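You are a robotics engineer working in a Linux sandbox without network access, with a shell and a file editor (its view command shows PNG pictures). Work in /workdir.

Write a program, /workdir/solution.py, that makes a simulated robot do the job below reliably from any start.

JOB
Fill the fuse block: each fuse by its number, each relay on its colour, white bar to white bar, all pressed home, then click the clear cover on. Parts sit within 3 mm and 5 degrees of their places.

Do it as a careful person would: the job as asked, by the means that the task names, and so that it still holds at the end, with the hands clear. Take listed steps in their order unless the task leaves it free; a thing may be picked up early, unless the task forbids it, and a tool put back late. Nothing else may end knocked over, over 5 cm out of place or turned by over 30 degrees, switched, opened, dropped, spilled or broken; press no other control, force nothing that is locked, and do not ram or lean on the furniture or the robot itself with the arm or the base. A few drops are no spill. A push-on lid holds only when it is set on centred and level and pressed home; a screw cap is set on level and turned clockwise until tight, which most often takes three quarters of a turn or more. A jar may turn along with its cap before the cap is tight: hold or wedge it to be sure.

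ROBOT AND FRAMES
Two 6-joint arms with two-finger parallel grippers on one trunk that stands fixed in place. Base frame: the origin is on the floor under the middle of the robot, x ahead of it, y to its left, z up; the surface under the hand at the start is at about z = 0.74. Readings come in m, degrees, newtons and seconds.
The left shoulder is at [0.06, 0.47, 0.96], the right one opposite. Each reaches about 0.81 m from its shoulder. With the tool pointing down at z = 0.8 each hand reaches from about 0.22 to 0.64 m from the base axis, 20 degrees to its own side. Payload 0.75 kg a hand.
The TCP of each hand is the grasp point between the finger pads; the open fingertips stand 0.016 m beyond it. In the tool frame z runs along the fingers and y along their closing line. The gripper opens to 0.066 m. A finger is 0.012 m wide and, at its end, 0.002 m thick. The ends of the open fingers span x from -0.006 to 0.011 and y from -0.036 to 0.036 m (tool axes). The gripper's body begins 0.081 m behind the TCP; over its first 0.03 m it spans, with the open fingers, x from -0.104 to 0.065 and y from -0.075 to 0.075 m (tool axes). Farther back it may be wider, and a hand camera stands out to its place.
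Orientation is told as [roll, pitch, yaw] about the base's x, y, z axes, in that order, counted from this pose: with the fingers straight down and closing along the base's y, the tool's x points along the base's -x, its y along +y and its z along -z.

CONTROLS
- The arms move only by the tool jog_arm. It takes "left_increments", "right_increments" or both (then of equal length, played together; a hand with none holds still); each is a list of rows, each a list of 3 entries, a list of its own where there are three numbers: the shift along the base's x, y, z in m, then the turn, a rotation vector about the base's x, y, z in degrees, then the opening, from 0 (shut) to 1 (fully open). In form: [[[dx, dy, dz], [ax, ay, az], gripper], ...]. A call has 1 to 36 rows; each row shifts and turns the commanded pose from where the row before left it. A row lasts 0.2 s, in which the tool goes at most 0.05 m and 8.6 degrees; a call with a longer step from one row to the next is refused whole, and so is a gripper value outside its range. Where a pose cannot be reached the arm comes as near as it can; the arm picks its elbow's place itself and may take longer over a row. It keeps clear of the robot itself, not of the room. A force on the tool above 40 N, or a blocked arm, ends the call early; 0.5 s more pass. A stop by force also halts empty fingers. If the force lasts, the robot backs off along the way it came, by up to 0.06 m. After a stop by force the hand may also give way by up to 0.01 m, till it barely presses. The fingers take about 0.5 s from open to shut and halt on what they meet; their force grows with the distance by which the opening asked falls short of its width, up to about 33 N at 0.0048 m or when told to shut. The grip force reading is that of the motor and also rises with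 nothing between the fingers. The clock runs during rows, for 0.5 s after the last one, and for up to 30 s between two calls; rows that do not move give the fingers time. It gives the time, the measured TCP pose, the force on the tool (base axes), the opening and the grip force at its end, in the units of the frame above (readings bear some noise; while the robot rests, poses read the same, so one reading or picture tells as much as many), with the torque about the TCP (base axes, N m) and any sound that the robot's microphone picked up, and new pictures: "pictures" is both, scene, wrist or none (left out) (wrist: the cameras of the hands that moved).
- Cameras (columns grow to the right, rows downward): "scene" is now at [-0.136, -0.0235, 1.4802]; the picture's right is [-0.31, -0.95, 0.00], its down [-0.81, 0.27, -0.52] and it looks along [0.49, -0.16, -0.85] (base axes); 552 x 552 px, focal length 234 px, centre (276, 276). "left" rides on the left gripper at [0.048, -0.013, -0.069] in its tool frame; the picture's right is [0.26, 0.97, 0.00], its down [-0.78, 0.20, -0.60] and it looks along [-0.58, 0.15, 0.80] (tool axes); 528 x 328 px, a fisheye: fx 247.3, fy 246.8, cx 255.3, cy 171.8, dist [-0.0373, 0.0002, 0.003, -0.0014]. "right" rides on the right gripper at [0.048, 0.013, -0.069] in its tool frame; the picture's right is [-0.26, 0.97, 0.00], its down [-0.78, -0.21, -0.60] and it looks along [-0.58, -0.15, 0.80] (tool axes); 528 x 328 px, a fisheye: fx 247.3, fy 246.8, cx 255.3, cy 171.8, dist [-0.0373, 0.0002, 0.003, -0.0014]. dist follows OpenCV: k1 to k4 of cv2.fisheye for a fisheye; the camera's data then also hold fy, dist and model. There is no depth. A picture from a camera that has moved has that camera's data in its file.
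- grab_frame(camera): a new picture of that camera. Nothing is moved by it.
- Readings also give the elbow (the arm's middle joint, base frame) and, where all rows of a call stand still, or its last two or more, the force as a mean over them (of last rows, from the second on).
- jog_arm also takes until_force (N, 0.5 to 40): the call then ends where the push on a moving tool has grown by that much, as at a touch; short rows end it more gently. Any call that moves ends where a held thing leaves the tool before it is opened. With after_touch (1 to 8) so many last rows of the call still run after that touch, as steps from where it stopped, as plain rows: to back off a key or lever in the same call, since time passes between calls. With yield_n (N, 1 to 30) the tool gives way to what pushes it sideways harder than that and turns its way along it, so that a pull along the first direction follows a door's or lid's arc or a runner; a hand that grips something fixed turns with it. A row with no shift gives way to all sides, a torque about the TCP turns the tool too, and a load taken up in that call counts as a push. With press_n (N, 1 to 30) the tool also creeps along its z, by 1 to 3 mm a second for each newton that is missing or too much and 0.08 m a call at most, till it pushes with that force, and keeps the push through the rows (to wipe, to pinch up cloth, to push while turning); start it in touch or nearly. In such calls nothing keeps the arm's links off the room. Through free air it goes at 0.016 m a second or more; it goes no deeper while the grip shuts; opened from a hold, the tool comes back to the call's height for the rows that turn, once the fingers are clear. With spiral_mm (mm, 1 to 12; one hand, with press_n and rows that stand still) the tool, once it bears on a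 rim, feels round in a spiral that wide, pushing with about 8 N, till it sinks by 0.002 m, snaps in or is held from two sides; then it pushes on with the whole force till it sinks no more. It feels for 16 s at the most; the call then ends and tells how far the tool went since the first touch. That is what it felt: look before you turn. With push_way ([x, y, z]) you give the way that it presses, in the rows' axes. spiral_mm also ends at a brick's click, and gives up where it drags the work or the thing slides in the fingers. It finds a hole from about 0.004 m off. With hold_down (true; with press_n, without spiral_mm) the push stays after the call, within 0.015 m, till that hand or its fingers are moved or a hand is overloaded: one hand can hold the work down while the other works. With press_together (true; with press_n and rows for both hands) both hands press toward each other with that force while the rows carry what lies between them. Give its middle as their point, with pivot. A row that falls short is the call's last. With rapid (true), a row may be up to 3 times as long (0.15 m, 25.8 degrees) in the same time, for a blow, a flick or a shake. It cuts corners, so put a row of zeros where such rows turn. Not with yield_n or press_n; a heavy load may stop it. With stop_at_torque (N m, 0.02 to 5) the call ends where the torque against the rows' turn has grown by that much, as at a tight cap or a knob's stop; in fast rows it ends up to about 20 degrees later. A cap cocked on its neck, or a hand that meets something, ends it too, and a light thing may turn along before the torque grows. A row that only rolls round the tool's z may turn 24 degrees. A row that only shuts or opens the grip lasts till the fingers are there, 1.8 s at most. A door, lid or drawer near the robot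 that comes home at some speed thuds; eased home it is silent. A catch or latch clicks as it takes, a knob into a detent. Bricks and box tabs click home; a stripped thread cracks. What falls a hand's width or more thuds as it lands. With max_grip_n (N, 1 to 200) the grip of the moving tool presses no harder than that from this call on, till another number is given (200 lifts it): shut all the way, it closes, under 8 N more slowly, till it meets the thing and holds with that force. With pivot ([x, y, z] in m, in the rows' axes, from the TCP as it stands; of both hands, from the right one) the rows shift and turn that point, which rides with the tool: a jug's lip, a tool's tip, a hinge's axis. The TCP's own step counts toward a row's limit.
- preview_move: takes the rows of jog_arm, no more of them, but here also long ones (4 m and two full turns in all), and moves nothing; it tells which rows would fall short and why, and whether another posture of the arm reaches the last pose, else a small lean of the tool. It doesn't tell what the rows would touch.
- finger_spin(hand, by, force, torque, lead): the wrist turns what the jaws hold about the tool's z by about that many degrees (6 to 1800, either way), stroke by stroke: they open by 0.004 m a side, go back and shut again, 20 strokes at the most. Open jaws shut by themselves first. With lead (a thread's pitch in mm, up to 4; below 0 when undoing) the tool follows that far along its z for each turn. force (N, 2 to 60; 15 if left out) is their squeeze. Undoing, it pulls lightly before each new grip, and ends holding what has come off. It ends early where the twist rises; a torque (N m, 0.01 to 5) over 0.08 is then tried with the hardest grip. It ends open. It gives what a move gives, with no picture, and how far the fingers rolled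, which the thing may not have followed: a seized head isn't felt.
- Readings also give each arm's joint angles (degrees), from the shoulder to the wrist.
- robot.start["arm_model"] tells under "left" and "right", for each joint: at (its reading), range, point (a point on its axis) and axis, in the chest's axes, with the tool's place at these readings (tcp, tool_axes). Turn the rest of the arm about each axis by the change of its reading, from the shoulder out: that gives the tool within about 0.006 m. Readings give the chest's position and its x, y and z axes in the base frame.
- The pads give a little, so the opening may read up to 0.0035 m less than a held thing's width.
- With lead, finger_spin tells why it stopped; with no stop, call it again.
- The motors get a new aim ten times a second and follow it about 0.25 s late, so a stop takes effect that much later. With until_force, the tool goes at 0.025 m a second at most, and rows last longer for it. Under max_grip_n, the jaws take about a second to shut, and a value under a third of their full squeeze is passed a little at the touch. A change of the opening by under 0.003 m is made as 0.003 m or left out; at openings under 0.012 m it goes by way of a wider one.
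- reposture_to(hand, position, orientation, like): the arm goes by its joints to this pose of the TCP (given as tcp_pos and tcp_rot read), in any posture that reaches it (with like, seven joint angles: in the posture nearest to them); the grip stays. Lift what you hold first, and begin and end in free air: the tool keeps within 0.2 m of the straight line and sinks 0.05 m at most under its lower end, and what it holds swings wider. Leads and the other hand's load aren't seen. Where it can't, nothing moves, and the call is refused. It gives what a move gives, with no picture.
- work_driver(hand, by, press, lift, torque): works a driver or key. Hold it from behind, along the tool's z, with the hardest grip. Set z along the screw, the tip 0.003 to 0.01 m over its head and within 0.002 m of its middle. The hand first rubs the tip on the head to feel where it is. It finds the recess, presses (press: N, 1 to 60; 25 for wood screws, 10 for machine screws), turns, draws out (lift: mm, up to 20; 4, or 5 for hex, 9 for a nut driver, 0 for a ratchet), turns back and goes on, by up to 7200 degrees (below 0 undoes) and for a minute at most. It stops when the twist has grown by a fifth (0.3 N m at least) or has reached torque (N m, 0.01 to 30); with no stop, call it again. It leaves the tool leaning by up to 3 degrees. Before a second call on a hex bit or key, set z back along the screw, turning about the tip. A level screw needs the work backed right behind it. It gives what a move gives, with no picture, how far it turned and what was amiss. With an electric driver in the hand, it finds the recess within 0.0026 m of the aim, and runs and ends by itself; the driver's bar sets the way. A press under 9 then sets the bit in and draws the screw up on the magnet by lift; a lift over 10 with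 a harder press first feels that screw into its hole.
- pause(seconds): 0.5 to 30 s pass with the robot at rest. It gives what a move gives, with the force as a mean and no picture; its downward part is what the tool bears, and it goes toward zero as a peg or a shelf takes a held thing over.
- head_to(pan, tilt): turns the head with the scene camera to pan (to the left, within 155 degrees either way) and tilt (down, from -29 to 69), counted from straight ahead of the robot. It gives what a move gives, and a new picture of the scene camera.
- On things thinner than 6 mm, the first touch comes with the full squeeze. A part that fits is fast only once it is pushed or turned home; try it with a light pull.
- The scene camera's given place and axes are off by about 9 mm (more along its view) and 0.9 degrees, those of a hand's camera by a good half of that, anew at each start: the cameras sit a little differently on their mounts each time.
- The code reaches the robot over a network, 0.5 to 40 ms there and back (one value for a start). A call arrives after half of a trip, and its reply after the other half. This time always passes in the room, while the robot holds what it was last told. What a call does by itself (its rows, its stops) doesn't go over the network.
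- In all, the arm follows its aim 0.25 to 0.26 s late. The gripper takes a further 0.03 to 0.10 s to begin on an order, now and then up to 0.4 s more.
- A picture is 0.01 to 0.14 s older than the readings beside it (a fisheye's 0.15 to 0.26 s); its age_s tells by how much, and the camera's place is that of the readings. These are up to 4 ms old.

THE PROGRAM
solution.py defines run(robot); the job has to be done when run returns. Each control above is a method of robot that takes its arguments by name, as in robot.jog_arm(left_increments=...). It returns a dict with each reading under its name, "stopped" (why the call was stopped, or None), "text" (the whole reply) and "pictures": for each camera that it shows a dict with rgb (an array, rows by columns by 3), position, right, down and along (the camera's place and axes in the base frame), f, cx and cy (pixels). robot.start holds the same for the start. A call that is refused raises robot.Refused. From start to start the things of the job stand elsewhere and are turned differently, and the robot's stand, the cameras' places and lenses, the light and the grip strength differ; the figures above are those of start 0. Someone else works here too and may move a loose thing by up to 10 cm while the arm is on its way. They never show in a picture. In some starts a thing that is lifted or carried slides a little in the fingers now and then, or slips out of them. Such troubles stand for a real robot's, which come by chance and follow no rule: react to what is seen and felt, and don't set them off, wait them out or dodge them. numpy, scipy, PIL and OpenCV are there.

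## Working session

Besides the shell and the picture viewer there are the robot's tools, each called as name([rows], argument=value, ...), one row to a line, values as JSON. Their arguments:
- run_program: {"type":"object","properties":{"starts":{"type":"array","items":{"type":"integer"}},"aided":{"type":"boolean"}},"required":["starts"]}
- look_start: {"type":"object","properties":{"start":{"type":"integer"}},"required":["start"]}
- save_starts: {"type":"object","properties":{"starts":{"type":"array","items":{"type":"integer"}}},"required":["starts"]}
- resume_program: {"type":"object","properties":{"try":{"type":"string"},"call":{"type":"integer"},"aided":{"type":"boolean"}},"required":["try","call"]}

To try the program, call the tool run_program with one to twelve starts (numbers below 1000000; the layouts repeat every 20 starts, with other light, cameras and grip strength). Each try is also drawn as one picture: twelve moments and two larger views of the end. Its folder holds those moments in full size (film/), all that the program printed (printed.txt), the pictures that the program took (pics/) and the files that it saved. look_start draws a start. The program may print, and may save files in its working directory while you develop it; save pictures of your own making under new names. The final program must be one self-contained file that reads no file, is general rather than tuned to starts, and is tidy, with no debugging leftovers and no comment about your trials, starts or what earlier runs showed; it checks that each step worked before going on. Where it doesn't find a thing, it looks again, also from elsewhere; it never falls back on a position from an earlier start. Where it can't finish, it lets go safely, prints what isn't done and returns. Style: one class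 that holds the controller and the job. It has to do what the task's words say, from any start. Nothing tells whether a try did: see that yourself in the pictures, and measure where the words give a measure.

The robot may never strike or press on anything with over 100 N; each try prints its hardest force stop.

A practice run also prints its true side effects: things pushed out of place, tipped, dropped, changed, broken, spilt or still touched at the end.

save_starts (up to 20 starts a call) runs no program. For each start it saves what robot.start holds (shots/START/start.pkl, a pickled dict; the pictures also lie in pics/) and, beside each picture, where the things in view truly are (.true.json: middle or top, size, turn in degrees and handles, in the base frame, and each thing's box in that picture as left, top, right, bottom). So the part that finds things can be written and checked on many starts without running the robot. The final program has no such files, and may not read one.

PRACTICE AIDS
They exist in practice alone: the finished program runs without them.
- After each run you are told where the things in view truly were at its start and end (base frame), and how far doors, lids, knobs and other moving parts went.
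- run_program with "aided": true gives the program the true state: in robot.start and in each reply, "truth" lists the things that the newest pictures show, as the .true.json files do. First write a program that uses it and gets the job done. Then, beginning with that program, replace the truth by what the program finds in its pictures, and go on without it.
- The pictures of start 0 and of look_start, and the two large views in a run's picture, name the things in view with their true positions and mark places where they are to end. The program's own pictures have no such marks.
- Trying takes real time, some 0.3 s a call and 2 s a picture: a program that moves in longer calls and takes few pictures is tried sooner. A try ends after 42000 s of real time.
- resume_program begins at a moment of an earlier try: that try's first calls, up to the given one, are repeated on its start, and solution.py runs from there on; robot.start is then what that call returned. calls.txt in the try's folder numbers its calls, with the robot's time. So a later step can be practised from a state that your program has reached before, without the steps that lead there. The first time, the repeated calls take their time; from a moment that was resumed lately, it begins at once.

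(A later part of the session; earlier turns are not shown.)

run_program(starts=[273,274,275,276,277,278,280,281,283,286,287,289])

```text
start 273: the program ran to its end; ended at 1609 s after 1070 calls; force stops 0; side effects: none; picture: runs/059_start273/film.png
truly, at the start (base frame, m): fuse block middle [0.43, -0.132, 0.769], turned -78.0 degrees; blue cube relay middle [0.442, 0.15, 0.772], turned -90.0 degrees; grey cube relay middle [0.524, 0.068, 0.754], turned -63.0 degrees; green cube relay middle [0.513, 0.238, 0.761], turned -22.0 degrees; brown cube relay middle [0.442, 0.1, 0.772], turned 180.0 degrees; thirty amp fuse middle [0.349, 0.173, 0.771], turned -90.0 degrees; twenty amp fuse middle [0.389, 0.101, 0.756], turned 76.0 degrees; fifty amp fuse middle [0.393, 0.031, 0.756], turned 64.0 degrees; sixty amp fuse middle [0.349, 0.204, 0.771], turned -90.0 degrees; twenty amp fuse middle [0.348, 0.049, 0.771], turned -90.0 degrees; forty amp fuse middle [0.348, 0.142, 0.771], turned -90.0 degrees; clear fuse cover middle [0.406, -0.396, 0.784], turned -81.0 degrees; sponge middle [0.565, 0.14, 0.756]; spliced wire with shrink sleeve middle [0.572, 0.025, 0.743], turned -76.0 degrees; blue work board middle [0.395, -0.108, 0.753], turned -90.0 degrees; lithium cell middle [0.552, -0.1, 0.749], turned -78.0 degrees
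truly, at the end (base frame, m): fuse block middle [0.43, -0.133, 0.769], turned -78.0 degrees; blue cube relay middle [0.444, -0.06, 0.794], turned -77.0 degrees; grey cube relay middle [0.454, -0.104, 0.793], turned -77.0 degrees; green cube relay middle [0.464, -0.148, 0.794], turned -78.0 degrees; brown cube relay middle [0.473, -0.192, 0.794], turned -77.0 degrees; thirty amp fuse middle [0.401, -0.062, 0.791], turned 102.0 degrees; twenty amp fuse middle [0.408, -0.091, 0.791], turned 102.0 degrees; fifty amp fuse middle [0.414, -0.12, 0.791], turned 102.0 degrees; sixty amp fuse middle [0.421, -0.15, 0.791], turned 102.0 degrees; twenty amp fuse middle [0.427, -0.179, 0.791], turned 102.0 degrees; forty amp fuse middle [0.434, -0.208, 0.791], turned 102.0 degrees; clear fuse cover middle [0.437, -0.131, 0.804], turned -78.0 degrees; red test probe middle [0.55, -0.31, 0.745], turned -90.0 degrees; black test probe middle [0.574, -0.31, 0.745], turned -90.0 degrees; multimeter knob middle [0.591, -0.2, 0.776], turned to 0.0 degrees (shut 0.0, open 120.0); usb hub middle [0.565, 0.54, 0.749], turned -90.0 degrees
truly, parts that move: multimeter knob turns from 0 (shut) to 120 (open) degrees: 0 at the start, 0 to 0 on the way, 0 at the end
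The pictures leave a doubt about the grey relay; it is checked by touch.
The block is filled and covered.

start 274: the program ran to its end; ended at 1289 s after 837 calls; force stops 0; side effects: none; picture: runs/059_start274/film.png
truly, at the start (base frame, m): fuse block middle [0.352, -0.14, 0.769], turned -90.0 degrees; blue cube relay middle [0.394, 0.118, 0.772], turned -90.0 degrees; grey cube relay middle [0.449, 0.012, 0.766], turned -12.0 degrees; green cube relay middle [0.404, 0.23, 0.759], turned 121.0 degrees; brown cube relay middle [0.394, 0.068, 0.772], turned 180.0 degrees; thirty amp fuse middle [0.295, 0.204, 0.756], turned 3.0 degrees; twenty amp fuse middle [0.3, 0.079, 0.771], turned -90.0 degrees; fifty amp fuse middle [0.3, 0.048, 0.771], turned -90.0 degrees; sixty amp fuse middle [0.258, 0.279, 0.744], turned 13.0 degrees; twenty amp fuse middle [0.3, 0.017, 0.771], turned -90.0 degrees; forty amp fuse middle [0.3, 0.11, 0.771], turned -90.0 degrees; clear fuse cover middle [0.348, -0.377, 0.784], turned -90.0 degrees; sponge middle [0.515, 0.09, 0.756]; blue work board middle [0.348, -0.14, 0.753], turned -90.0 degrees; spliced wire with shrink sleeve middle [0.522, -0.025, 0.743], turned -76.0 degrees; lithium cell middle [0.502, -0.15, 0.749], turned -78.0 degrees
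truly, at the end (base frame, m): fuse block middle [0.351, -0.141, 0.769], turned -90.0 degrees; blue cube relay middle [0.381, -0.073, 0.794], turned -90.0 degrees; grey cube relay middle [0.381, -0.118, 0.794], turned -90.0 degrees; green cube relay middle [0.381, -0.163, 0.794], turned -90.0 degrees; brown cube relay middle [0.381, -0.208, 0.794], turned -90.0 degrees; thirty amp fuse middle [0.339, -0.066, 0.791], turned 90.0 degrees; twenty amp fuse middle [0.339, -0.096, 0.791], turned -90.0 degrees; fifty amp fuse middle [0.339, -0.126, 0.791], turned 90.0 degrees; sixty amp fuse middle [0.339, -0.156, 0.791], turned 90.0 degrees; twenty amp fuse middle [0.339, -0.186, 0.791], turned -90.0 degrees; forty amp fuse middle [0.339, -0.216, 0.791], turned -90.0 degrees; clear fuse cover middle [0.359, -0.141, 0.804], turned -90.0 degrees; red test probe middle [0.5, -0.36, 0.745], turned -90.0 degrees; black test probe middle [0.524, -0.36, 0.745], turned -90.0 degrees; multimeter knob middle [0.541, -0.25, 0.776], turned to 0.0 degrees (shut 0.0, open 120.0); usb hub middle [0.515, 0.49, 0.749], turned -90.0 degrees
truly, parts that move: multimeter knob turns from 0 (shut) to 120 (open) degrees: 0 at the start, 0 to 0 on the way, 0 at the end
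The block is filled and covered.

start 275: the program ran to its end; ended at 1208 s after 793 calls; force stops 0; side effects: none; picture: runs/059_start275/film.png
truly, at the start (base frame, m): fuse block middle [0.338, -0.159, 0.769], turned -89.0 degrees; blue cube relay middle [0.376, 0.1, 0.772], turned -89.0 degrees; grey cube relay middle [0.378, 0.0, 0.772], turned -89.0 degrees; green cube relay middle [0.43, 0.245, 0.754], turned 127.0 degrees; brown cube relay middle [0.377, 0.05, 0.772], turned -179.0 degrees; thirty amp fuse middle [0.261, 0.234, 0.744], turned 175.0 degrees; twenty amp fuse middle [0.283, 0.059, 0.771], turned -89.0 degrees; fifty amp fuse middle [0.283, 0.028, 0.771], turned -89.0 degrees; sixty amp fuse middle [0.282, 0.152, 0.771], turned -89.0 degrees; twenty amp fuse middle [0.306, -0.034, 0.756], turned -1.0 degrees; forty amp fuse middle [0.282, 0.09, 0.771], turned -89.0 degrees; clear fuse cover middle [0.361, -0.393, 0.784], turned -116.0 degrees; blue work board middle [0.334, -0.159, 0.753], turned -89.0 degrees; multimeter knob middle [0.541, -0.25, 0.776], turned to 0.0 degrees (shut 0.0, open 120.0); lithium cell middle [0.502, -0.15, 0.749], turned -78.0 degrees; multimeter middle [0.555, -0.255, 0.754], turned -90.0 degrees
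truly, at the end (base frame, m): fuse block middle [0.338, -0.159, 0.769], turned -89.0 degrees; blue cube relay middle [0.367, -0.091, 0.794], turned -88.0 degrees; grey cube relay middle [0.367, -0.137, 0.794], turned -89.0 degrees; green cube relay middle [0.368, -0.181, 0.794], turned -89.0 degrees; brown cube relay middle [0.368, -0.226, 0.794], turned -89.0 degrees; thirty amp fuse middle [0.324, -0.084, 0.791], turned 91.0 degrees; twenty amp fuse middle [0.325, -0.114, 0.791], turned -89.0 degrees; fifty amp fuse middle [0.325, -0.144, 0.791], turned -89.0 degrees; sixty amp fuse middle [0.326, -0.174, 0.791], turned 91.0 degrees; twenty amp fuse middle [0.326, -0.204, 0.791], turned 91.0 degrees; forty amp fuse middle [0.327, -0.234, 0.791], turned -89.0 degrees; clear fuse cover middle [0.346, -0.159, 0.804], turned -89.0 degrees; red test probe middle [0.5, -0.36, 0.745], turned -90.0 degrees; black test probe middle [0.524, -0.36, 0.745], turned -90.0 degrees; multimeter knob middle [0.541, -0.25, 0.776], turned to 0.0 degrees (shut 0.0, open 120.0); usb hub middle [0.515, 0.49, 0.749], turned -90.0 degrees
truly, parts that move: multimeter knob turns from 0 (shut) to 120 (open) degrees: 0 at the start, 0 to 0 on the way, 0 at the end
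Setback: the green relay is not where it was.
The block is filled and covered.

start 276: the program ran to its end; ended at 1287 s after 824 calls; force stops 0; side effects: none; picture: runs/059_start276/film.png
truly, at the start (base frame, m): fuse block middle [0.351, -0.143, 0.769], turned -90.0 degrees; blue cube relay middle [0.393, 0.115, 0.772], turned -90.0 degrees; grey cube relay middle [0.393, 0.015, 0.772], turned -90.0 degrees; green cube relay middle [0.464, 0.181, 0.758], turned 2.0 degrees; brown cube relay middle [0.393, 0.065, 0.772], turned -180.0 degrees; thirty amp fuse middle [0.328, 0.205, 0.755], turned 93.0 degrees; twenty amp fuse middle [0.299, 0.076, 0.771], turned -90.0 degrees; fifty amp fuse middle [0.299, 0.045, 0.771], turned -90.0 degrees; sixty amp fuse middle [0.29, 0.207, 0.753], turned 92.0 degrees; twenty amp fuse middle [0.299, 0.014, 0.771], turned -90.0 degrees; forty amp fuse middle [0.339, 0.134, 0.756], turned 3.0 degrees; clear fuse cover middle [0.348, -0.38, 0.784], turned -90.0 degrees; blue work board middle [0.347, -0.143, 0.753], turned -90.0 degrees; sponge middle [0.515, 0.09, 0.756]; lithium cell middle [0.502, -0.15, 0.749], turned -78.0 degrees; multimeter knob middle [0.541, -0.25, 0.776], turned to 0.0 degrees (shut 0.0, open 120.0)
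truly, at the end (base frame, m): fuse block middle [0.351, -0.144, 0.769], turned -90.0 degrees; blue cube relay middle [0.381, -0.077, 0.794], turned -90.0 degrees; grey cube relay middle [0.381, -0.122, 0.794], turned -90.0 degrees; green cube relay middle [0.381, -0.167, 0.794], turned -90.0 degrees; brown cube relay middle [0.381, -0.212, 0.794], turned -90.0 degrees; thirty amp fuse middle [0.339, -0.069, 0.791], turned 90.0 degrees; twenty amp fuse middle [0.339, -0.189, 0.791], turned -90.0 degrees; fifty amp fuse middle [0.339, -0.129, 0.791], turned 90.0 degrees; sixty amp fuse middle [0.339, -0.159, 0.791], turned 90.0 degrees; twenty amp fuse middle [0.339, -0.099, 0.791], turned -90.0 degrees; forty amp fuse middle [0.339, -0.219, 0.791], turned 90.0 degrees; clear fuse cover middle [0.359, -0.144, 0.804], turned -90.0 degrees; red test probe middle [0.5, -0.36, 0.745], turned -90.0 degrees; black test probe middle [0.524, -0.36, 0.745], turned -90.0 degrees; multimeter knob middle [0.541, -0.25, 0.776], turned to 0.0 degrees (shut 0.0, open 120.0); usb hub middle [0.515, 0.49, 0.749], turned -90.0 degrees
truly, parts that move: multimeter knob turns from 0 (shut) to 120 (open) degrees: 0 at the start, 0 to 0 on the way, 0 at the end
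The block is filled and covered.

start 277: the program ran to its end; ended at 1389 s after 906 calls; force stops 0; side effects: none; picture: runs/059_start277/film.png
truly, at the start (base frame, m): fuse block middle [0.391, -0.153, 0.769], turned -94.0 degrees; blue cube relay middle [0.428, 0.148, 0.772], turned -89.0 degrees; grey cube relay middle [0.43, 0.048, 0.772], turned -89.0 degrees; green cube relay middle [0.427, 0.198, 0.772], turned 1.0 degrees; brown cube relay middle [0.429, 0.098, 0.772], turned -179.0 degrees; thirty amp fuse middle [0.352, 0.24, 0.753], turned 89.0 degrees; twenty amp fuse middle [0.379, 0.098, 0.756], turned 118.0 degrees; fifty amp fuse middle [0.382, 0.043, 0.756], turned -175.0 degrees; sixty amp fuse middle [0.333, 0.2, 0.771], turned -89.0 degrees; twenty amp fuse middle [0.336, 0.045, 0.771], turned -89.0 degrees; forty amp fuse middle [0.334, 0.138, 0.771], turned -89.0 degrees; clear fuse cover middle [0.423, -0.396, 0.784], turned -5.0 degrees; blue work board middle [0.388, -0.111, 0.753], turned -89.0 degrees; sponge middle [0.565, 0.14, 0.756]; lithium cell middle [0.552, -0.1, 0.749], turned -78.0 degrees; multimeter knob middle [0.591, -0.2, 0.776], turned to 0.0 degrees (shut 0.0, open 120.0)
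truly, at the end (base frame, m): fuse block middle [0.391, -0.153, 0.769], turned -94.0 degrees; blue cube relay middle [0.425, -0.088, 0.794], turned -93.0 degrees; grey cube relay middle [0.422, -0.133, 0.794], turned -93.0 degrees; green cube relay middle [0.419, -0.178, 0.794], turned -94.0 degrees; brown cube relay middle [0.416, -0.223, 0.794], turned -94.0 degrees; thirty amp fuse middle [0.383, -0.078, 0.791], turned 86.0 degrees; twenty amp fuse middle [0.382, -0.108, 0.791], turned 86.0 degrees; fifty amp fuse middle [0.38, -0.137, 0.791], turned 86.0 degrees; sixty amp fuse middle [0.378, -0.167, 0.791], turned 86.0 degrees; twenty amp fuse middle [0.376, -0.197, 0.791], turned 86.0 degrees; forty amp fuse middle [0.374, -0.227, 0.791], turned 86.0 degrees; clear fuse cover middle [0.399, -0.154, 0.804], turned 86.0 degrees; red test probe middle [0.55, -0.31, 0.745], turned -90.0 degrees; black test probe middle [0.574, -0.31, 0.745], turned -90.0 degrees; blue work board middle [0.388, -0.111, 0.753], turned -89.0 degrees; multimeter knob middle [0.591, -0.2, 0.776], turned to 0.0 degrees (shut 0.0, open 120.0)
truly, parts that move: multimeter knob turns from 0 (shut) to 120 (open) degrees: 0 at the start, 0 to 0 on the way, 0 at the end
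The block is filled and covered.

start 278: the program ran to its end; ended at 1192 s after 764 calls; force stops 0; side effects: none; picture: runs/059_start278/film.png
truly, at the start (base frame, m): fuse block middle [0.346, -0.16, 0.769], turned -88.0 degrees; blue cube relay middle [0.379, 0.099, 0.772], turned -88.0 degrees; grey cube relay middle [0.468, -0.003, 0.754], turned 159.0 degrees; green cube relay middle [0.424, 0.181, 0.766], turned 13.0 degrees; brown cube relay middle [0.423, 0.027, 0.766], turned 7.0 degrees; thirty amp fuse middle [0.285, 0.12, 0.771], turned -88.0 degrees; twenty amp fuse middle [0.287, 0.058, 0.771], turned -88.0 degrees; fifty amp fuse middle [0.288, 0.027, 0.771], turned -88.0 degrees; sixty amp fuse middle [0.328, 0.268, 0.744], turned -33.0 degrees; twenty amp fuse middle [0.289, -0.004, 0.771], turned -88.0 degrees; forty amp fuse middle [0.286, 0.089, 0.771], turned -88.0 degrees; clear fuse cover middle [0.369, -0.409, 0.784], turned -73.0 degrees; sponge middle [0.515, 0.09, 0.756]; multimeter knob middle [0.541, -0.25, 0.776], turned to 0.0 degrees (shut 0.0, open 120.0); blue work board middle [0.342, -0.16, 0.753], turned -88.0 degrees; spliced wire with shrink sleeve middle [0.522, -0.025, 0.743], turned -76.0 degrees
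truly, at the end (base frame, m): fuse block middle [0.345, -0.16, 0.769], turned -88.0 degrees; blue cube relay middle [0.373, -0.092, 0.794], turned -88.0 degrees; grey cube relay middle [0.374, -0.137, 0.794], turned -88.0 degrees; green cube relay middle [0.376, -0.182, 0.794], turned -88.0 degrees; brown cube relay middle [0.377, -0.227, 0.793], turned -89.0 degrees; thirty amp fuse middle [0.331, -0.086, 0.791], turned 92.0 degrees; twenty amp fuse middle [0.331, -0.116, 0.791], turned -88.0 degrees; fifty amp fuse middle [0.332, -0.145, 0.791], turned -88.0 degrees; sixty amp fuse middle [0.333, -0.175, 0.791], turned 92.0 degrees; twenty amp fuse middle [0.334, -0.205, 0.791], turned -88.0 degrees; forty amp fuse middle [0.335, -0.235, 0.791], turned 92.0 degrees; clear fuse cover middle [0.353, -0.16, 0.804], turned 92.0 degrees; red test probe middle [0.5, -0.36, 0.745], turned -90.0 degrees; black test probe middle [0.524, -0.36, 0.745], turned -90.0 degrees; multimeter knob middle [0.541, -0.25, 0.776], turned to 0.0 degrees (shut 0.0, open 120.0); usb hub middle [0.515, 0.49, 0.749], turned -90.0 degrees
truly, parts that move: multimeter knob turns from 0 (shut) to 120 (open) degrees: 0 at the start, 0 to 0 on the way, 0 at the end
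The block is filled and covered.

start 280: the program ran to its end; ended at 927 s after 617 calls; force stops 0; side effects: none; picture: runs/059_start280/film.png
truly, at the start (base frame, m): fuse block middle [0.336, -0.255, 0.769], turned -89.0 degrees; blue cube relay middle [0.374, 0.004, 0.772], turned -89.0 degrees; grey cube relay middle [0.451, -0.1, 0.754], turned -27.0 degrees; green cube relay middle [0.412, 0.136, 0.754], turned -30.0 degrees; brown cube relay middle [0.375, -0.046, 0.772], turned -179.0 degrees; thirty amp fuse middle [0.258, 0.123, 0.744], turned -95.0 degrees; twenty amp fuse middle [0.28, -0.037, 0.771], turned -89.0 degrees; fifty amp fuse middle [0.281, -0.068, 0.771], turned -89.0 degrees; sixty amp fuse middle [0.25, 0.193, 0.744], turned 113.0 degrees; twenty amp fuse middle [0.282, -0.099, 0.771], turned -89.0 degrees; forty amp fuse middle [0.28, -0.006, 0.771], turned -89.0 degrees; clear fuse cover middle [0.342, -0.503, 0.784], turned -99.0 degrees; sponge middle [0.515, -0.01, 0.756]; spliced wire with shrink sleeve middle [0.522, -0.125, 0.743], turned -76.0 degrees; blue work board middle [0.332, -0.255, 0.753], turned -89.0 degrees; lithium cell middle [0.502, -0.25, 0.749], turned -78.0 degrees
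truly, at the end (base frame, m): fuse block middle [0.336, -0.255, 0.769], turned -89.0 degrees; blue cube relay middle [0.364, -0.187, 0.794], turned -89.0 degrees; grey cube relay middle [0.365, -0.232, 0.794], turned -89.0 degrees; green cube relay middle [0.366, -0.277, 0.794], turned -89.0 degrees; brown cube relay middle [0.367, -0.322, 0.794], turned -89.0 degrees; thirty amp fuse middle [0.322, -0.181, 0.791], turned 91.0 degrees; twenty amp fuse middle [0.323, -0.211, 0.791], turned -89.0 degrees; fifty amp fuse middle [0.323, -0.241, 0.791], turned -89.0 degrees; sixty amp fuse middle [0.324, -0.271, 0.791], turned 91.0 degrees; twenty amp fuse middle [0.324, -0.301, 0.791], turned -89.0 degrees; forty amp fuse middle [0.325, -0.331, 0.791], turned -89.0 degrees; clear fuse cover middle [0.344, -0.255, 0.804], turned -89.0 degrees; blue work board middle [0.332, -0.255, 0.753], turned -89.0 degrees; red test probe middle [0.5, -0.46, 0.745], turned -90.0 degrees; multimeter knob middle [0.541, -0.35, 0.776], turned to 0.0 degrees (shut 0.0, open 120.0); memory stick middle [0.515, 0.418, 0.775], turned -90.0 degrees
truly, parts that move: multimeter knob turns from 0 (shut) to 120 (open) degrees: 0 at the start, 0 to 0 on the way, 0 at the end
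The block is filled and covered.

start 281: the program ran to its end; ended at 936 s after 615 calls; force stops 0; side effects: none; picture: runs/059_start281/film.png
truly, at the start (base frame, m): fuse block middle [0.285, -0.193, 0.769], turned -89.0 degrees; blue cube relay middle [0.323, 0.065, 0.772], turned -89.0 degrees; grey cube relay middle [0.325, -0.035, 0.772], turned -89.0 degrees; green cube relay middle [0.348, 0.177, 0.759], turned 120.0 degrees; brown cube relay middle [0.324, 0.015, 0.772], turned -179.0 degrees; thirty amp fuse middle [0.209, 0.175, 0.744], turned 93.0 degrees; twenty amp fuse middle [0.23, 0.025, 0.771], turned -89.0 degrees; fifty amp fuse middle [0.23, -0.006, 0.771], turned -89.0 degrees; sixty amp fuse middle [0.349, 0.265, 0.744], turned 17.0 degrees; twenty amp fuse middle [0.231, -0.037, 0.771], turned -89.0 degrees; forty amp fuse middle [0.23, 0.056, 0.771], turned -89.0 degrees; clear fuse cover middle [0.285, -0.43, 0.784], turned -89.0 degrees; sponge middle [0.465, 0.04, 0.756]; blue work board middle [0.281, -0.193, 0.753], turned -89.0 degrees; multimeter knob middle [0.491, -0.3, 0.776], turned to 0.0 degrees (shut 0.0, open 120.0); lithium cell middle [0.452, -0.2, 0.749], turned -78.0 degrees
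truly, at the end (base frame, m): fuse block middle [0.285, -0.194, 0.769], turned -89.0 degrees; blue cube relay middle [0.314, -0.126, 0.794], turned -89.0 degrees; grey cube relay middle [0.314, -0.171, 0.794], turned -90.0 degrees; green cube relay middle [0.315, -0.216, 0.794], turned -89.0 degrees; brown cube relay middle [0.316, -0.261, 0.794], turned -89.0 degrees; thirty amp fuse middle [0.271, -0.119, 0.791], turned 91.0 degrees; twenty amp fuse middle [0.272, -0.149, 0.791], turned -89.0 degrees; fifty amp fuse middle [0.272, -0.179, 0.791], turned -89.0 degrees; sixty amp fuse middle [0.273, -0.209, 0.791], turned 91.0 degrees; twenty amp fuse middle [0.273, -0.239, 0.791], turned -89.0 degrees; forty amp fuse middle [0.274, -0.269, 0.791], turned -89.0 degrees; clear fuse cover middle [0.293, -0.194, 0.804], turned -89.0 degrees; red test probe middle [0.45, -0.41, 0.745], turned -90.0 degrees; black test probe middle [0.474, -0.41, 0.745], turned -90.0 degrees; multimeter knob middle [0.491, -0.3, 0.776], turned to 0.0 degrees (shut 0.0, open 120.0); usb hub middle [0.465, 0.44, 0.749], turned -90.0 degrees
truly, parts that move: multimeter knob turns from 0 (shut) to 120 (open) degrees: 0 at the start, 0 to 0 on the way, 0 at the end
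Setback: the fingers did not shut on the right thing.
The block is filled and covered.

start 283: the program ran to its end; ended at 1032 s after 699 calls; force stops 0; side effects: none; picture: runs/059_start283/film.png
truly, at the start (base frame, m): fuse block middle [0.388, -0.202, 0.769], turned -89.0 degrees; blue cube relay middle [0.424, 0.057, 0.772], turned -89.0 degrees; grey cube relay middle [0.426, -0.043, 0.772], turned -89.0 degrees; green cube relay middle [0.423, 0.213, 0.754], turned 95.0 degrees; brown cube relay middle [0.425, 0.007, 0.772], turned -179.0 degrees; thirty amp fuse middle [0.352, 0.118, 0.77], turned -3.0 degrees; twenty amp fuse middle [0.331, 0.016, 0.771], turned -89.0 degrees; fifty amp fuse middle [0.332, -0.015, 0.771], turned -89.0 degrees; sixty amp fuse middle [0.477, 0.208, 0.744], turned -61.0 degrees; twenty amp fuse middle [0.332, -0.046, 0.771], turned -89.0 degrees; forty amp fuse middle [0.33, 0.047, 0.771], turned -89.0 degrees; clear fuse cover middle [0.389, -0.439, 0.784], turned -89.0 degrees; blue work board middle [0.384, -0.202, 0.753], turned -89.0 degrees; sponge middle [0.565, 0.04, 0.756]; lithium cell middle [0.552, -0.2, 0.749], turned -78.0 degrees; multimeter knob middle [0.591, -0.3, 0.776], turned to 0.0 degrees (shut 0.0, open 120.0)
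truly, at the end (base frame, m): fuse block middle [0.387, -0.203, 0.769], turned -89.0 degrees; blue cube relay middle [0.416, -0.135, 0.794], turned -89.0 degrees; grey cube relay middle [0.417, -0.179, 0.794], turned -89.0 degrees; green cube relay middle [0.418, -0.225, 0.794], turned -89.0 degrees; brown cube relay middle [0.419, -0.269, 0.794], turned -90.0 degrees; thirty amp fuse middle [0.373, -0.128, 0.791], turned -89.0 degrees; twenty amp fuse middle [0.374, -0.158, 0.791], turned -89.0 degrees; fifty amp fuse middle [0.375, -0.188, 0.791], turned -89.0 degrees; sixty amp fuse middle [0.375, -0.218, 0.791], turned 91.0 degrees; twenty amp fuse middle [0.376, -0.248, 0.791], turned -89.0 degrees; forty amp fuse middle [0.377, -0.278, 0.791], turned 91.0 degrees; clear fuse cover middle [0.395, -0.203, 0.804], turned -89.0 degrees; blue work board middle [0.383, -0.203, 0.753], turned -89.0 degrees; red test probe middle [0.55, -0.41, 0.745], turned -90.0 degrees; black test probe middle [0.574, -0.41, 0.745], turned -90.0 degrees; multimeter knob middle [0.591, -0.3, 0.776], turned to 0.0 degrees (shut 0.0, open 120.0)
truly, parts that move: multimeter knob turns from 0 (shut) to 120 (open) degrees: 0 at the start, 0 to 0 on the way, 0 at the end
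The block is filled and covered.

start 286: the program ran to its end; ended at 1207 s after 781 calls; force stops 1, the hardest at 40 N; side effects: none; picture: runs/059_start286/film.png
truly, at the start (base frame, m): fuse block middle [0.284, -0.209, 0.769], turned -91.0 degrees; blue cube relay middle [0.329, 0.049, 0.772], turned -91.0 degrees; grey cube relay middle [0.328, -0.051, 0.772], turned -91.0 degrees; green cube relay middle [0.347, 0.174, 0.758], turned 113.0 degrees; brown cube relay middle [0.328, -0.001, 0.772], turned 179.0 degrees; thirty amp fuse middle [0.226, 0.144, 0.752], turned 90.0 degrees; twenty amp fuse middle [0.234, 0.011, 0.771], turned -91.0 degrees; fifty amp fuse middle [0.234, -0.02, 0.771], turned -91.0 degrees; sixty amp fuse middle [0.247, 0.241, 0.744], turned -46.0 degrees; twenty amp fuse middle [0.234, -0.051, 0.771], turned -91.0 degrees; forty amp fuse middle [0.274, 0.074, 0.756], turned 87.0 degrees; clear fuse cover middle [0.303, -0.449, 0.784], turned 174.0 degrees; multimeter knob middle [0.491, -0.3, 0.776], turned to 0.0 degrees (shut 0.0, open 120.0); multimeter middle [0.505, -0.305, 0.754], turned -90.0 degrees; black test lead plug middle [0.525, -0.352, 0.748], turned 90.0 degrees; red test probe middle [0.45, -0.41, 0.745], turned -90.0 degrees
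truly, at the end (base frame, m): fuse block middle [0.283, -0.21, 0.769], turned -91.0 degrees; blue cube relay middle [0.314, -0.142, 0.794], turned -91.0 degrees; grey cube relay middle [0.314, -0.187, 0.794], turned -91.0 degrees; green cube relay middle [0.313, -0.233, 0.794], turned -91.0 degrees; brown cube relay middle [0.313, -0.277, 0.794], turned -90.0 degrees; thirty amp fuse middle [0.272, -0.134, 0.791], turned 89.0 degrees; twenty amp fuse middle [0.272, -0.164, 0.791], turned -91.0 degrees; fifty amp fuse middle [0.271, -0.194, 0.791], turned -91.0 degrees; sixty amp fuse middle [0.271, -0.224, 0.791], turned 89.0 degrees; twenty amp fuse middle [0.271, -0.254, 0.791], turned -91.0 degrees; forty amp fuse middle [0.27, -0.284, 0.791], turned 89.0 degrees; clear fuse cover middle [0.291, -0.21, 0.804], turned -91.0 degrees; red test probe middle [0.45, -0.41, 0.745], turned -90.0 degrees; black test probe middle [0.474, -0.41, 0.745], turned -90.0 degrees; memory stick middle [0.465, 0.468, 0.775], turned -90.0 degrees; multimeter knob middle [0.491, -0.3, 0.776], turned to 0.0 degrees (shut 0.0, open 120.0)
truly, parts that move: multimeter knob turns from 0 (shut) to 120 (open) degrees: 0 at the start, 0 to 0 on the way, 0 at the end
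Setback: the left arm does not reach there.
The block is filled and covered.

start 287: the program ran to its end; ended at 1386 s after 916 calls; force stops 0; side effects: none; picture: runs/059_start287/film.png
truly, at the start (base frame, m): fuse block middle [0.346, -0.125, 0.769], turned -91.0 degrees; blue cube relay middle [0.392, 0.133, 0.772], turned -91.0 degrees; grey cube relay middle [0.484, -0.024, 0.754], turned 8.0 degrees; green cube relay middle [0.463, 0.187, 0.759], turned 11.0 degrees; brown cube relay middle [0.391, 0.083, 0.772], turned 179.0 degrees; thirty amp fuse middle [0.298, 0.157, 0.771], turned -91.0 degrees; twenty amp fuse middle [0.297, 0.095, 0.771], turned -91.0 degrees; fifty amp fuse middle [0.297, 0.064, 0.771], turned -91.0 degrees; sixty amp fuse middle [0.337, 0.202, 0.756], turned -71.0 degrees; twenty amp fuse middle [0.296, 0.033, 0.771], turned -91.0 degrees; forty amp fuse middle [0.298, 0.126, 0.771], turned -91.0 degrees; clear fuse cover middle [0.339, -0.362, 0.784], turned -91.0 degrees; blue work board middle [0.342, -0.125, 0.753], turned -91.0 degrees; sponge middle [0.515, 0.09, 0.756]; lithium cell middle [0.502, -0.15, 0.749], turned -78.0 degrees; spliced wire with shrink sleeve middle [0.522, -0.025, 0.743], turned -76.0 degrees
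truly, at the end (base frame, m): fuse block middle [0.346, -0.125, 0.769], turned -91.0 degrees; blue cube relay middle [0.377, -0.058, 0.794], turned -91.0 degrees; grey cube relay middle [0.376, -0.103, 0.794], turned -92.0 degrees; green cube relay middle [0.375, -0.148, 0.794], turned -91.0 degrees; brown cube relay middle [0.375, -0.193, 0.794], turned -91.0 degrees; thirty amp fuse middle [0.335, -0.05, 0.791], turned -91.0 degrees; twenty amp fuse middle [0.334, -0.08, 0.791], turned -91.0 degrees; fifty amp fuse middle [0.334, -0.11, 0.791], turned 89.0 degrees; sixty amp fuse middle [0.333, -0.14, 0.791], turned 89.0 degrees; twenty amp fuse middle [0.333, -0.17, 0.791], turned -91.0 degrees; forty amp fuse middle [0.332, -0.2, 0.791], turned -91.0 degrees; clear fuse cover middle [0.354, -0.125, 0.804], turned -91.0 degrees; red test probe middle [0.5, -0.36, 0.745], turned -90.0 degrees; black test probe middle [0.524, -0.36, 0.745], turned -90.0 degrees; multimeter knob middle [0.541, -0.25, 0.776], turned to 0.0 degrees (shut 0.0, open 120.0); usb hub middle [0.515, 0.49, 0.749], turned -90.0 degrees
truly, parts that move: multimeter knob turns from 0 (shut) to 120 (open) degrees: 0 at the start, 0 to 0 on the way, 0 at the end
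The block is filled and covered.

start 289: the program ran to its end; ended at 1029 s after 655 calls; force stops 0; side effects: none; picture: runs/059_start289/film.png
truly, at the start (base frame, m): fuse block middle [0.296, -0.159, 0.769], turned -91.0 degrees; blue cube relay middle [0.378, 0.135, 0.766], turned -25.0 degrees; grey cube relay middle [0.385, -0.016, 0.766], turned -10.0 degrees; green cube relay middle [0.36, 0.203, 0.754], turned -158.0 degrees; brown cube relay middle [0.381, 0.045, 0.766], turned -112.0 degrees; thirty amp fuse middle [0.325, 0.28, 0.744], turned 8.0 degrees; twenty amp fuse middle [0.246, 0.06, 0.771], turned -91.0 degrees; fifty amp fuse middle [0.246, 0.029, 0.771], turned -91.0 degrees; sixty amp fuse middle [0.247, 0.153, 0.771], turned -91.0 degrees; twenty amp fuse middle [0.246, -0.002, 0.771], turned -91.0 degrees; forty amp fuse middle [0.246, 0.091, 0.771], turned -91.0 degrees; clear fuse cover middle [0.29, -0.396, 0.784], turned -91.0 degrees; blue work board middle [0.292, -0.159, 0.753], turned -91.0 degrees; lithium cell middle [0.452, -0.15, 0.749], turned -78.0 degrees; multimeter knob middle [0.491, -0.25, 0.776], turned to 0.0 degrees (shut 0.0, open 120.0); lithium cell middle [0.505, -0.118, 0.749], turned 8.0 degrees
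truly, at the end (base frame, m): fuse block middle [0.296, -0.16, 0.769], turned -91.0 degrees; blue cube relay middle [0.326, -0.093, 0.794], turned -90.0 degrees; grey cube relay middle [0.326, -0.138, 0.794], turned -90.0 degrees; green cube relay middle [0.326, -0.182, 0.794], turned -91.0 degrees; brown cube relay middle [0.325, -0.228, 0.794], turned -90.0 degrees; thirty amp fuse middle [0.284, -0.085, 0.791], turned 89.0 degrees; twenty amp fuse middle [0.284, -0.115, 0.791], turned 89.0 degrees; fifty amp fuse middle [0.284, -0.145, 0.791], turned -91.0 degrees; sixty amp fuse middle [0.283, -0.175, 0.791], turned -91.0 degrees; twenty amp fuse middle [0.283, -0.205, 0.791], turned -91.0 degrees; forty amp fuse middle [0.283, -0.235, 0.791], turned 89.0 degrees; clear fuse cover middle [0.304, -0.16, 0.804], turned -91.0 degrees; red test probe middle [0.45, -0.36, 0.745], turned -90.0 degrees; black test probe middle [0.474, -0.36, 0.745], turned -90.0 degrees; multimeter knob middle [0.491, -0.25, 0.776], turned to 0.0 degrees (shut 0.0, open 120.0); usb hub middle [0.465, 0.49, 0.749], turned -90.0 degrees
truly, parts that move: multimeter knob turns from 0 (shut) to 120 (open) degrees: 0 at the start, 0 to 0 on the way, 0 at the end
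The block is filled and covered.
```

View /workdir/runs/059_start289/film.png

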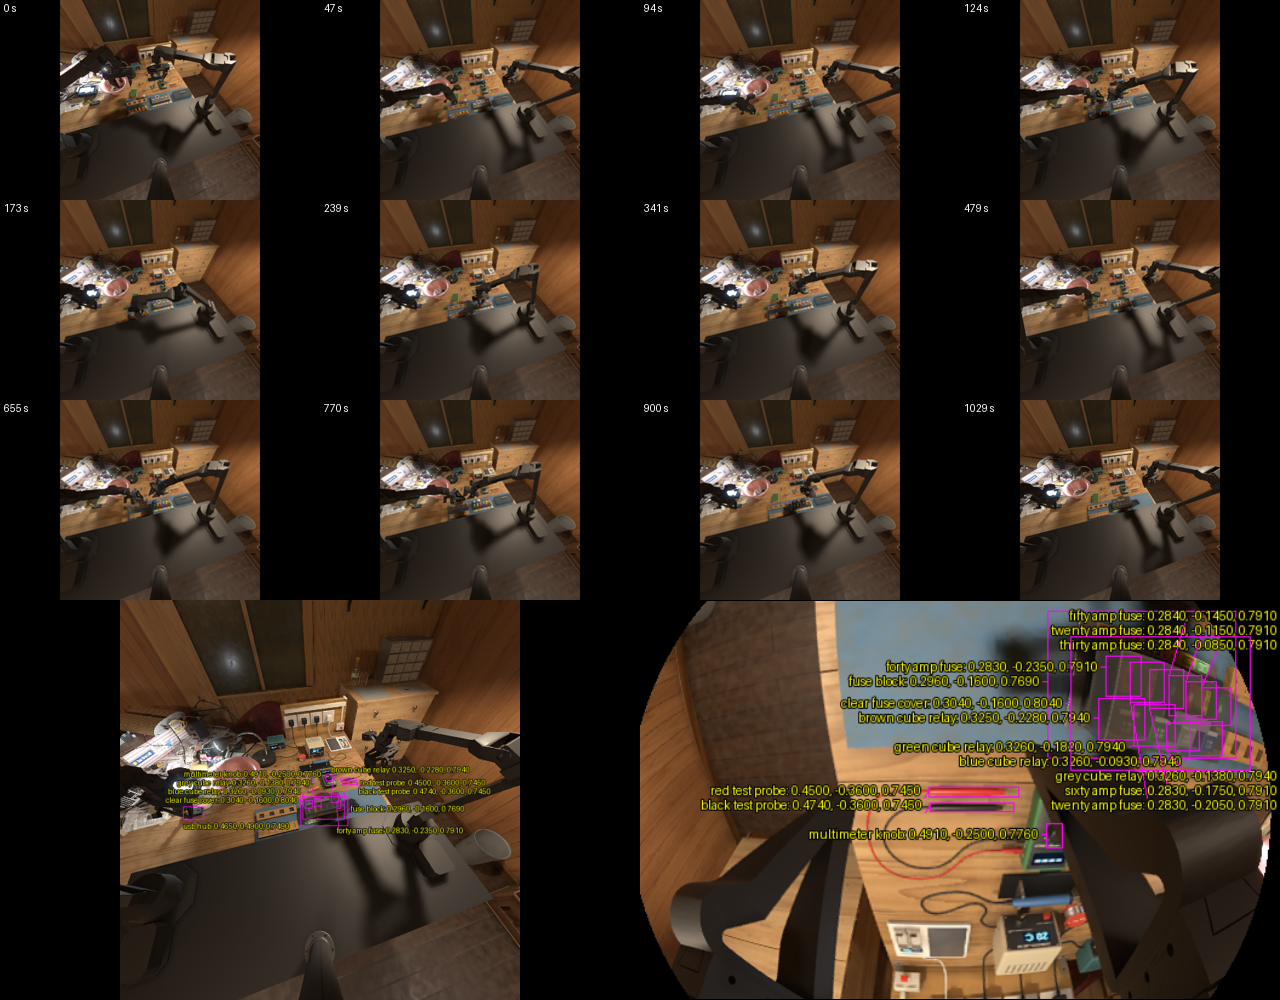

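```bash
cd /workdir && md5sum solution.py final_v12.py runs/059_start289/solution.py && grep -nE "^(import|from|class) " solution.py; echo "-- file access / dev words:"; grep -nEi "open\(|pickle|imread|imwrite|truth|/workdir|debug|todo|trial|earlier run|start [0-9]" solution.py; echo "-- prints:"; grep -n "print(" solution.py | cut -c1-130; awk 'length>120' solution.py | wc -l; head -14 solution.py
```

```text
d2394d300ce73768c1c7c8a3c2232e1c  solution.py
d2394d300ce73768c1c7c8a3c2232e1c  final_v12.py
d2394d300ce73768c1c7c8a3c2232e1c  runs/059_start289/solution.py
9:from contextlib import suppress
10:from itertools import product
11:from types import SimpleNamespace as Record
13:import cv2
14:import numpy as np
15:from scipy import ndimage
16:from scipy.optimize import linear_sum_assignment
17:from scipy.spatial.transform import Rotation
894:class FuseBlockJob:
-- file access / dev words:
-- prints:
1720:                    print(f'The pictures leave a doubt about the {part.name}; it is checked by touch.')
1880:            print(f'Setback: {trouble}.')
1899:        print('The block is filled and covered.' if self.covered else 'Not in place: ' + ', '.join(undone + ['cover']))
0
"""Fills the fuse block with its fuses and relays and clicks the cover on.

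The hand cameras first calibrate both arms against the work board and the block. Upright parts are taken from above by
the right hand. Lying parts are taken by the left hand and handed over, after being laid down anew where need be.
The right hand feels each part into its socket, presses it home and looks whether it sits.

Poses are 4 x 4 matrices in metres. A part's frame has its origin in the middle of its body and z away from its pins.
"""
from contextlib import suppress
from itertools import product
from types import SimpleNamespace as Record

import cv2
import numpy as np
```

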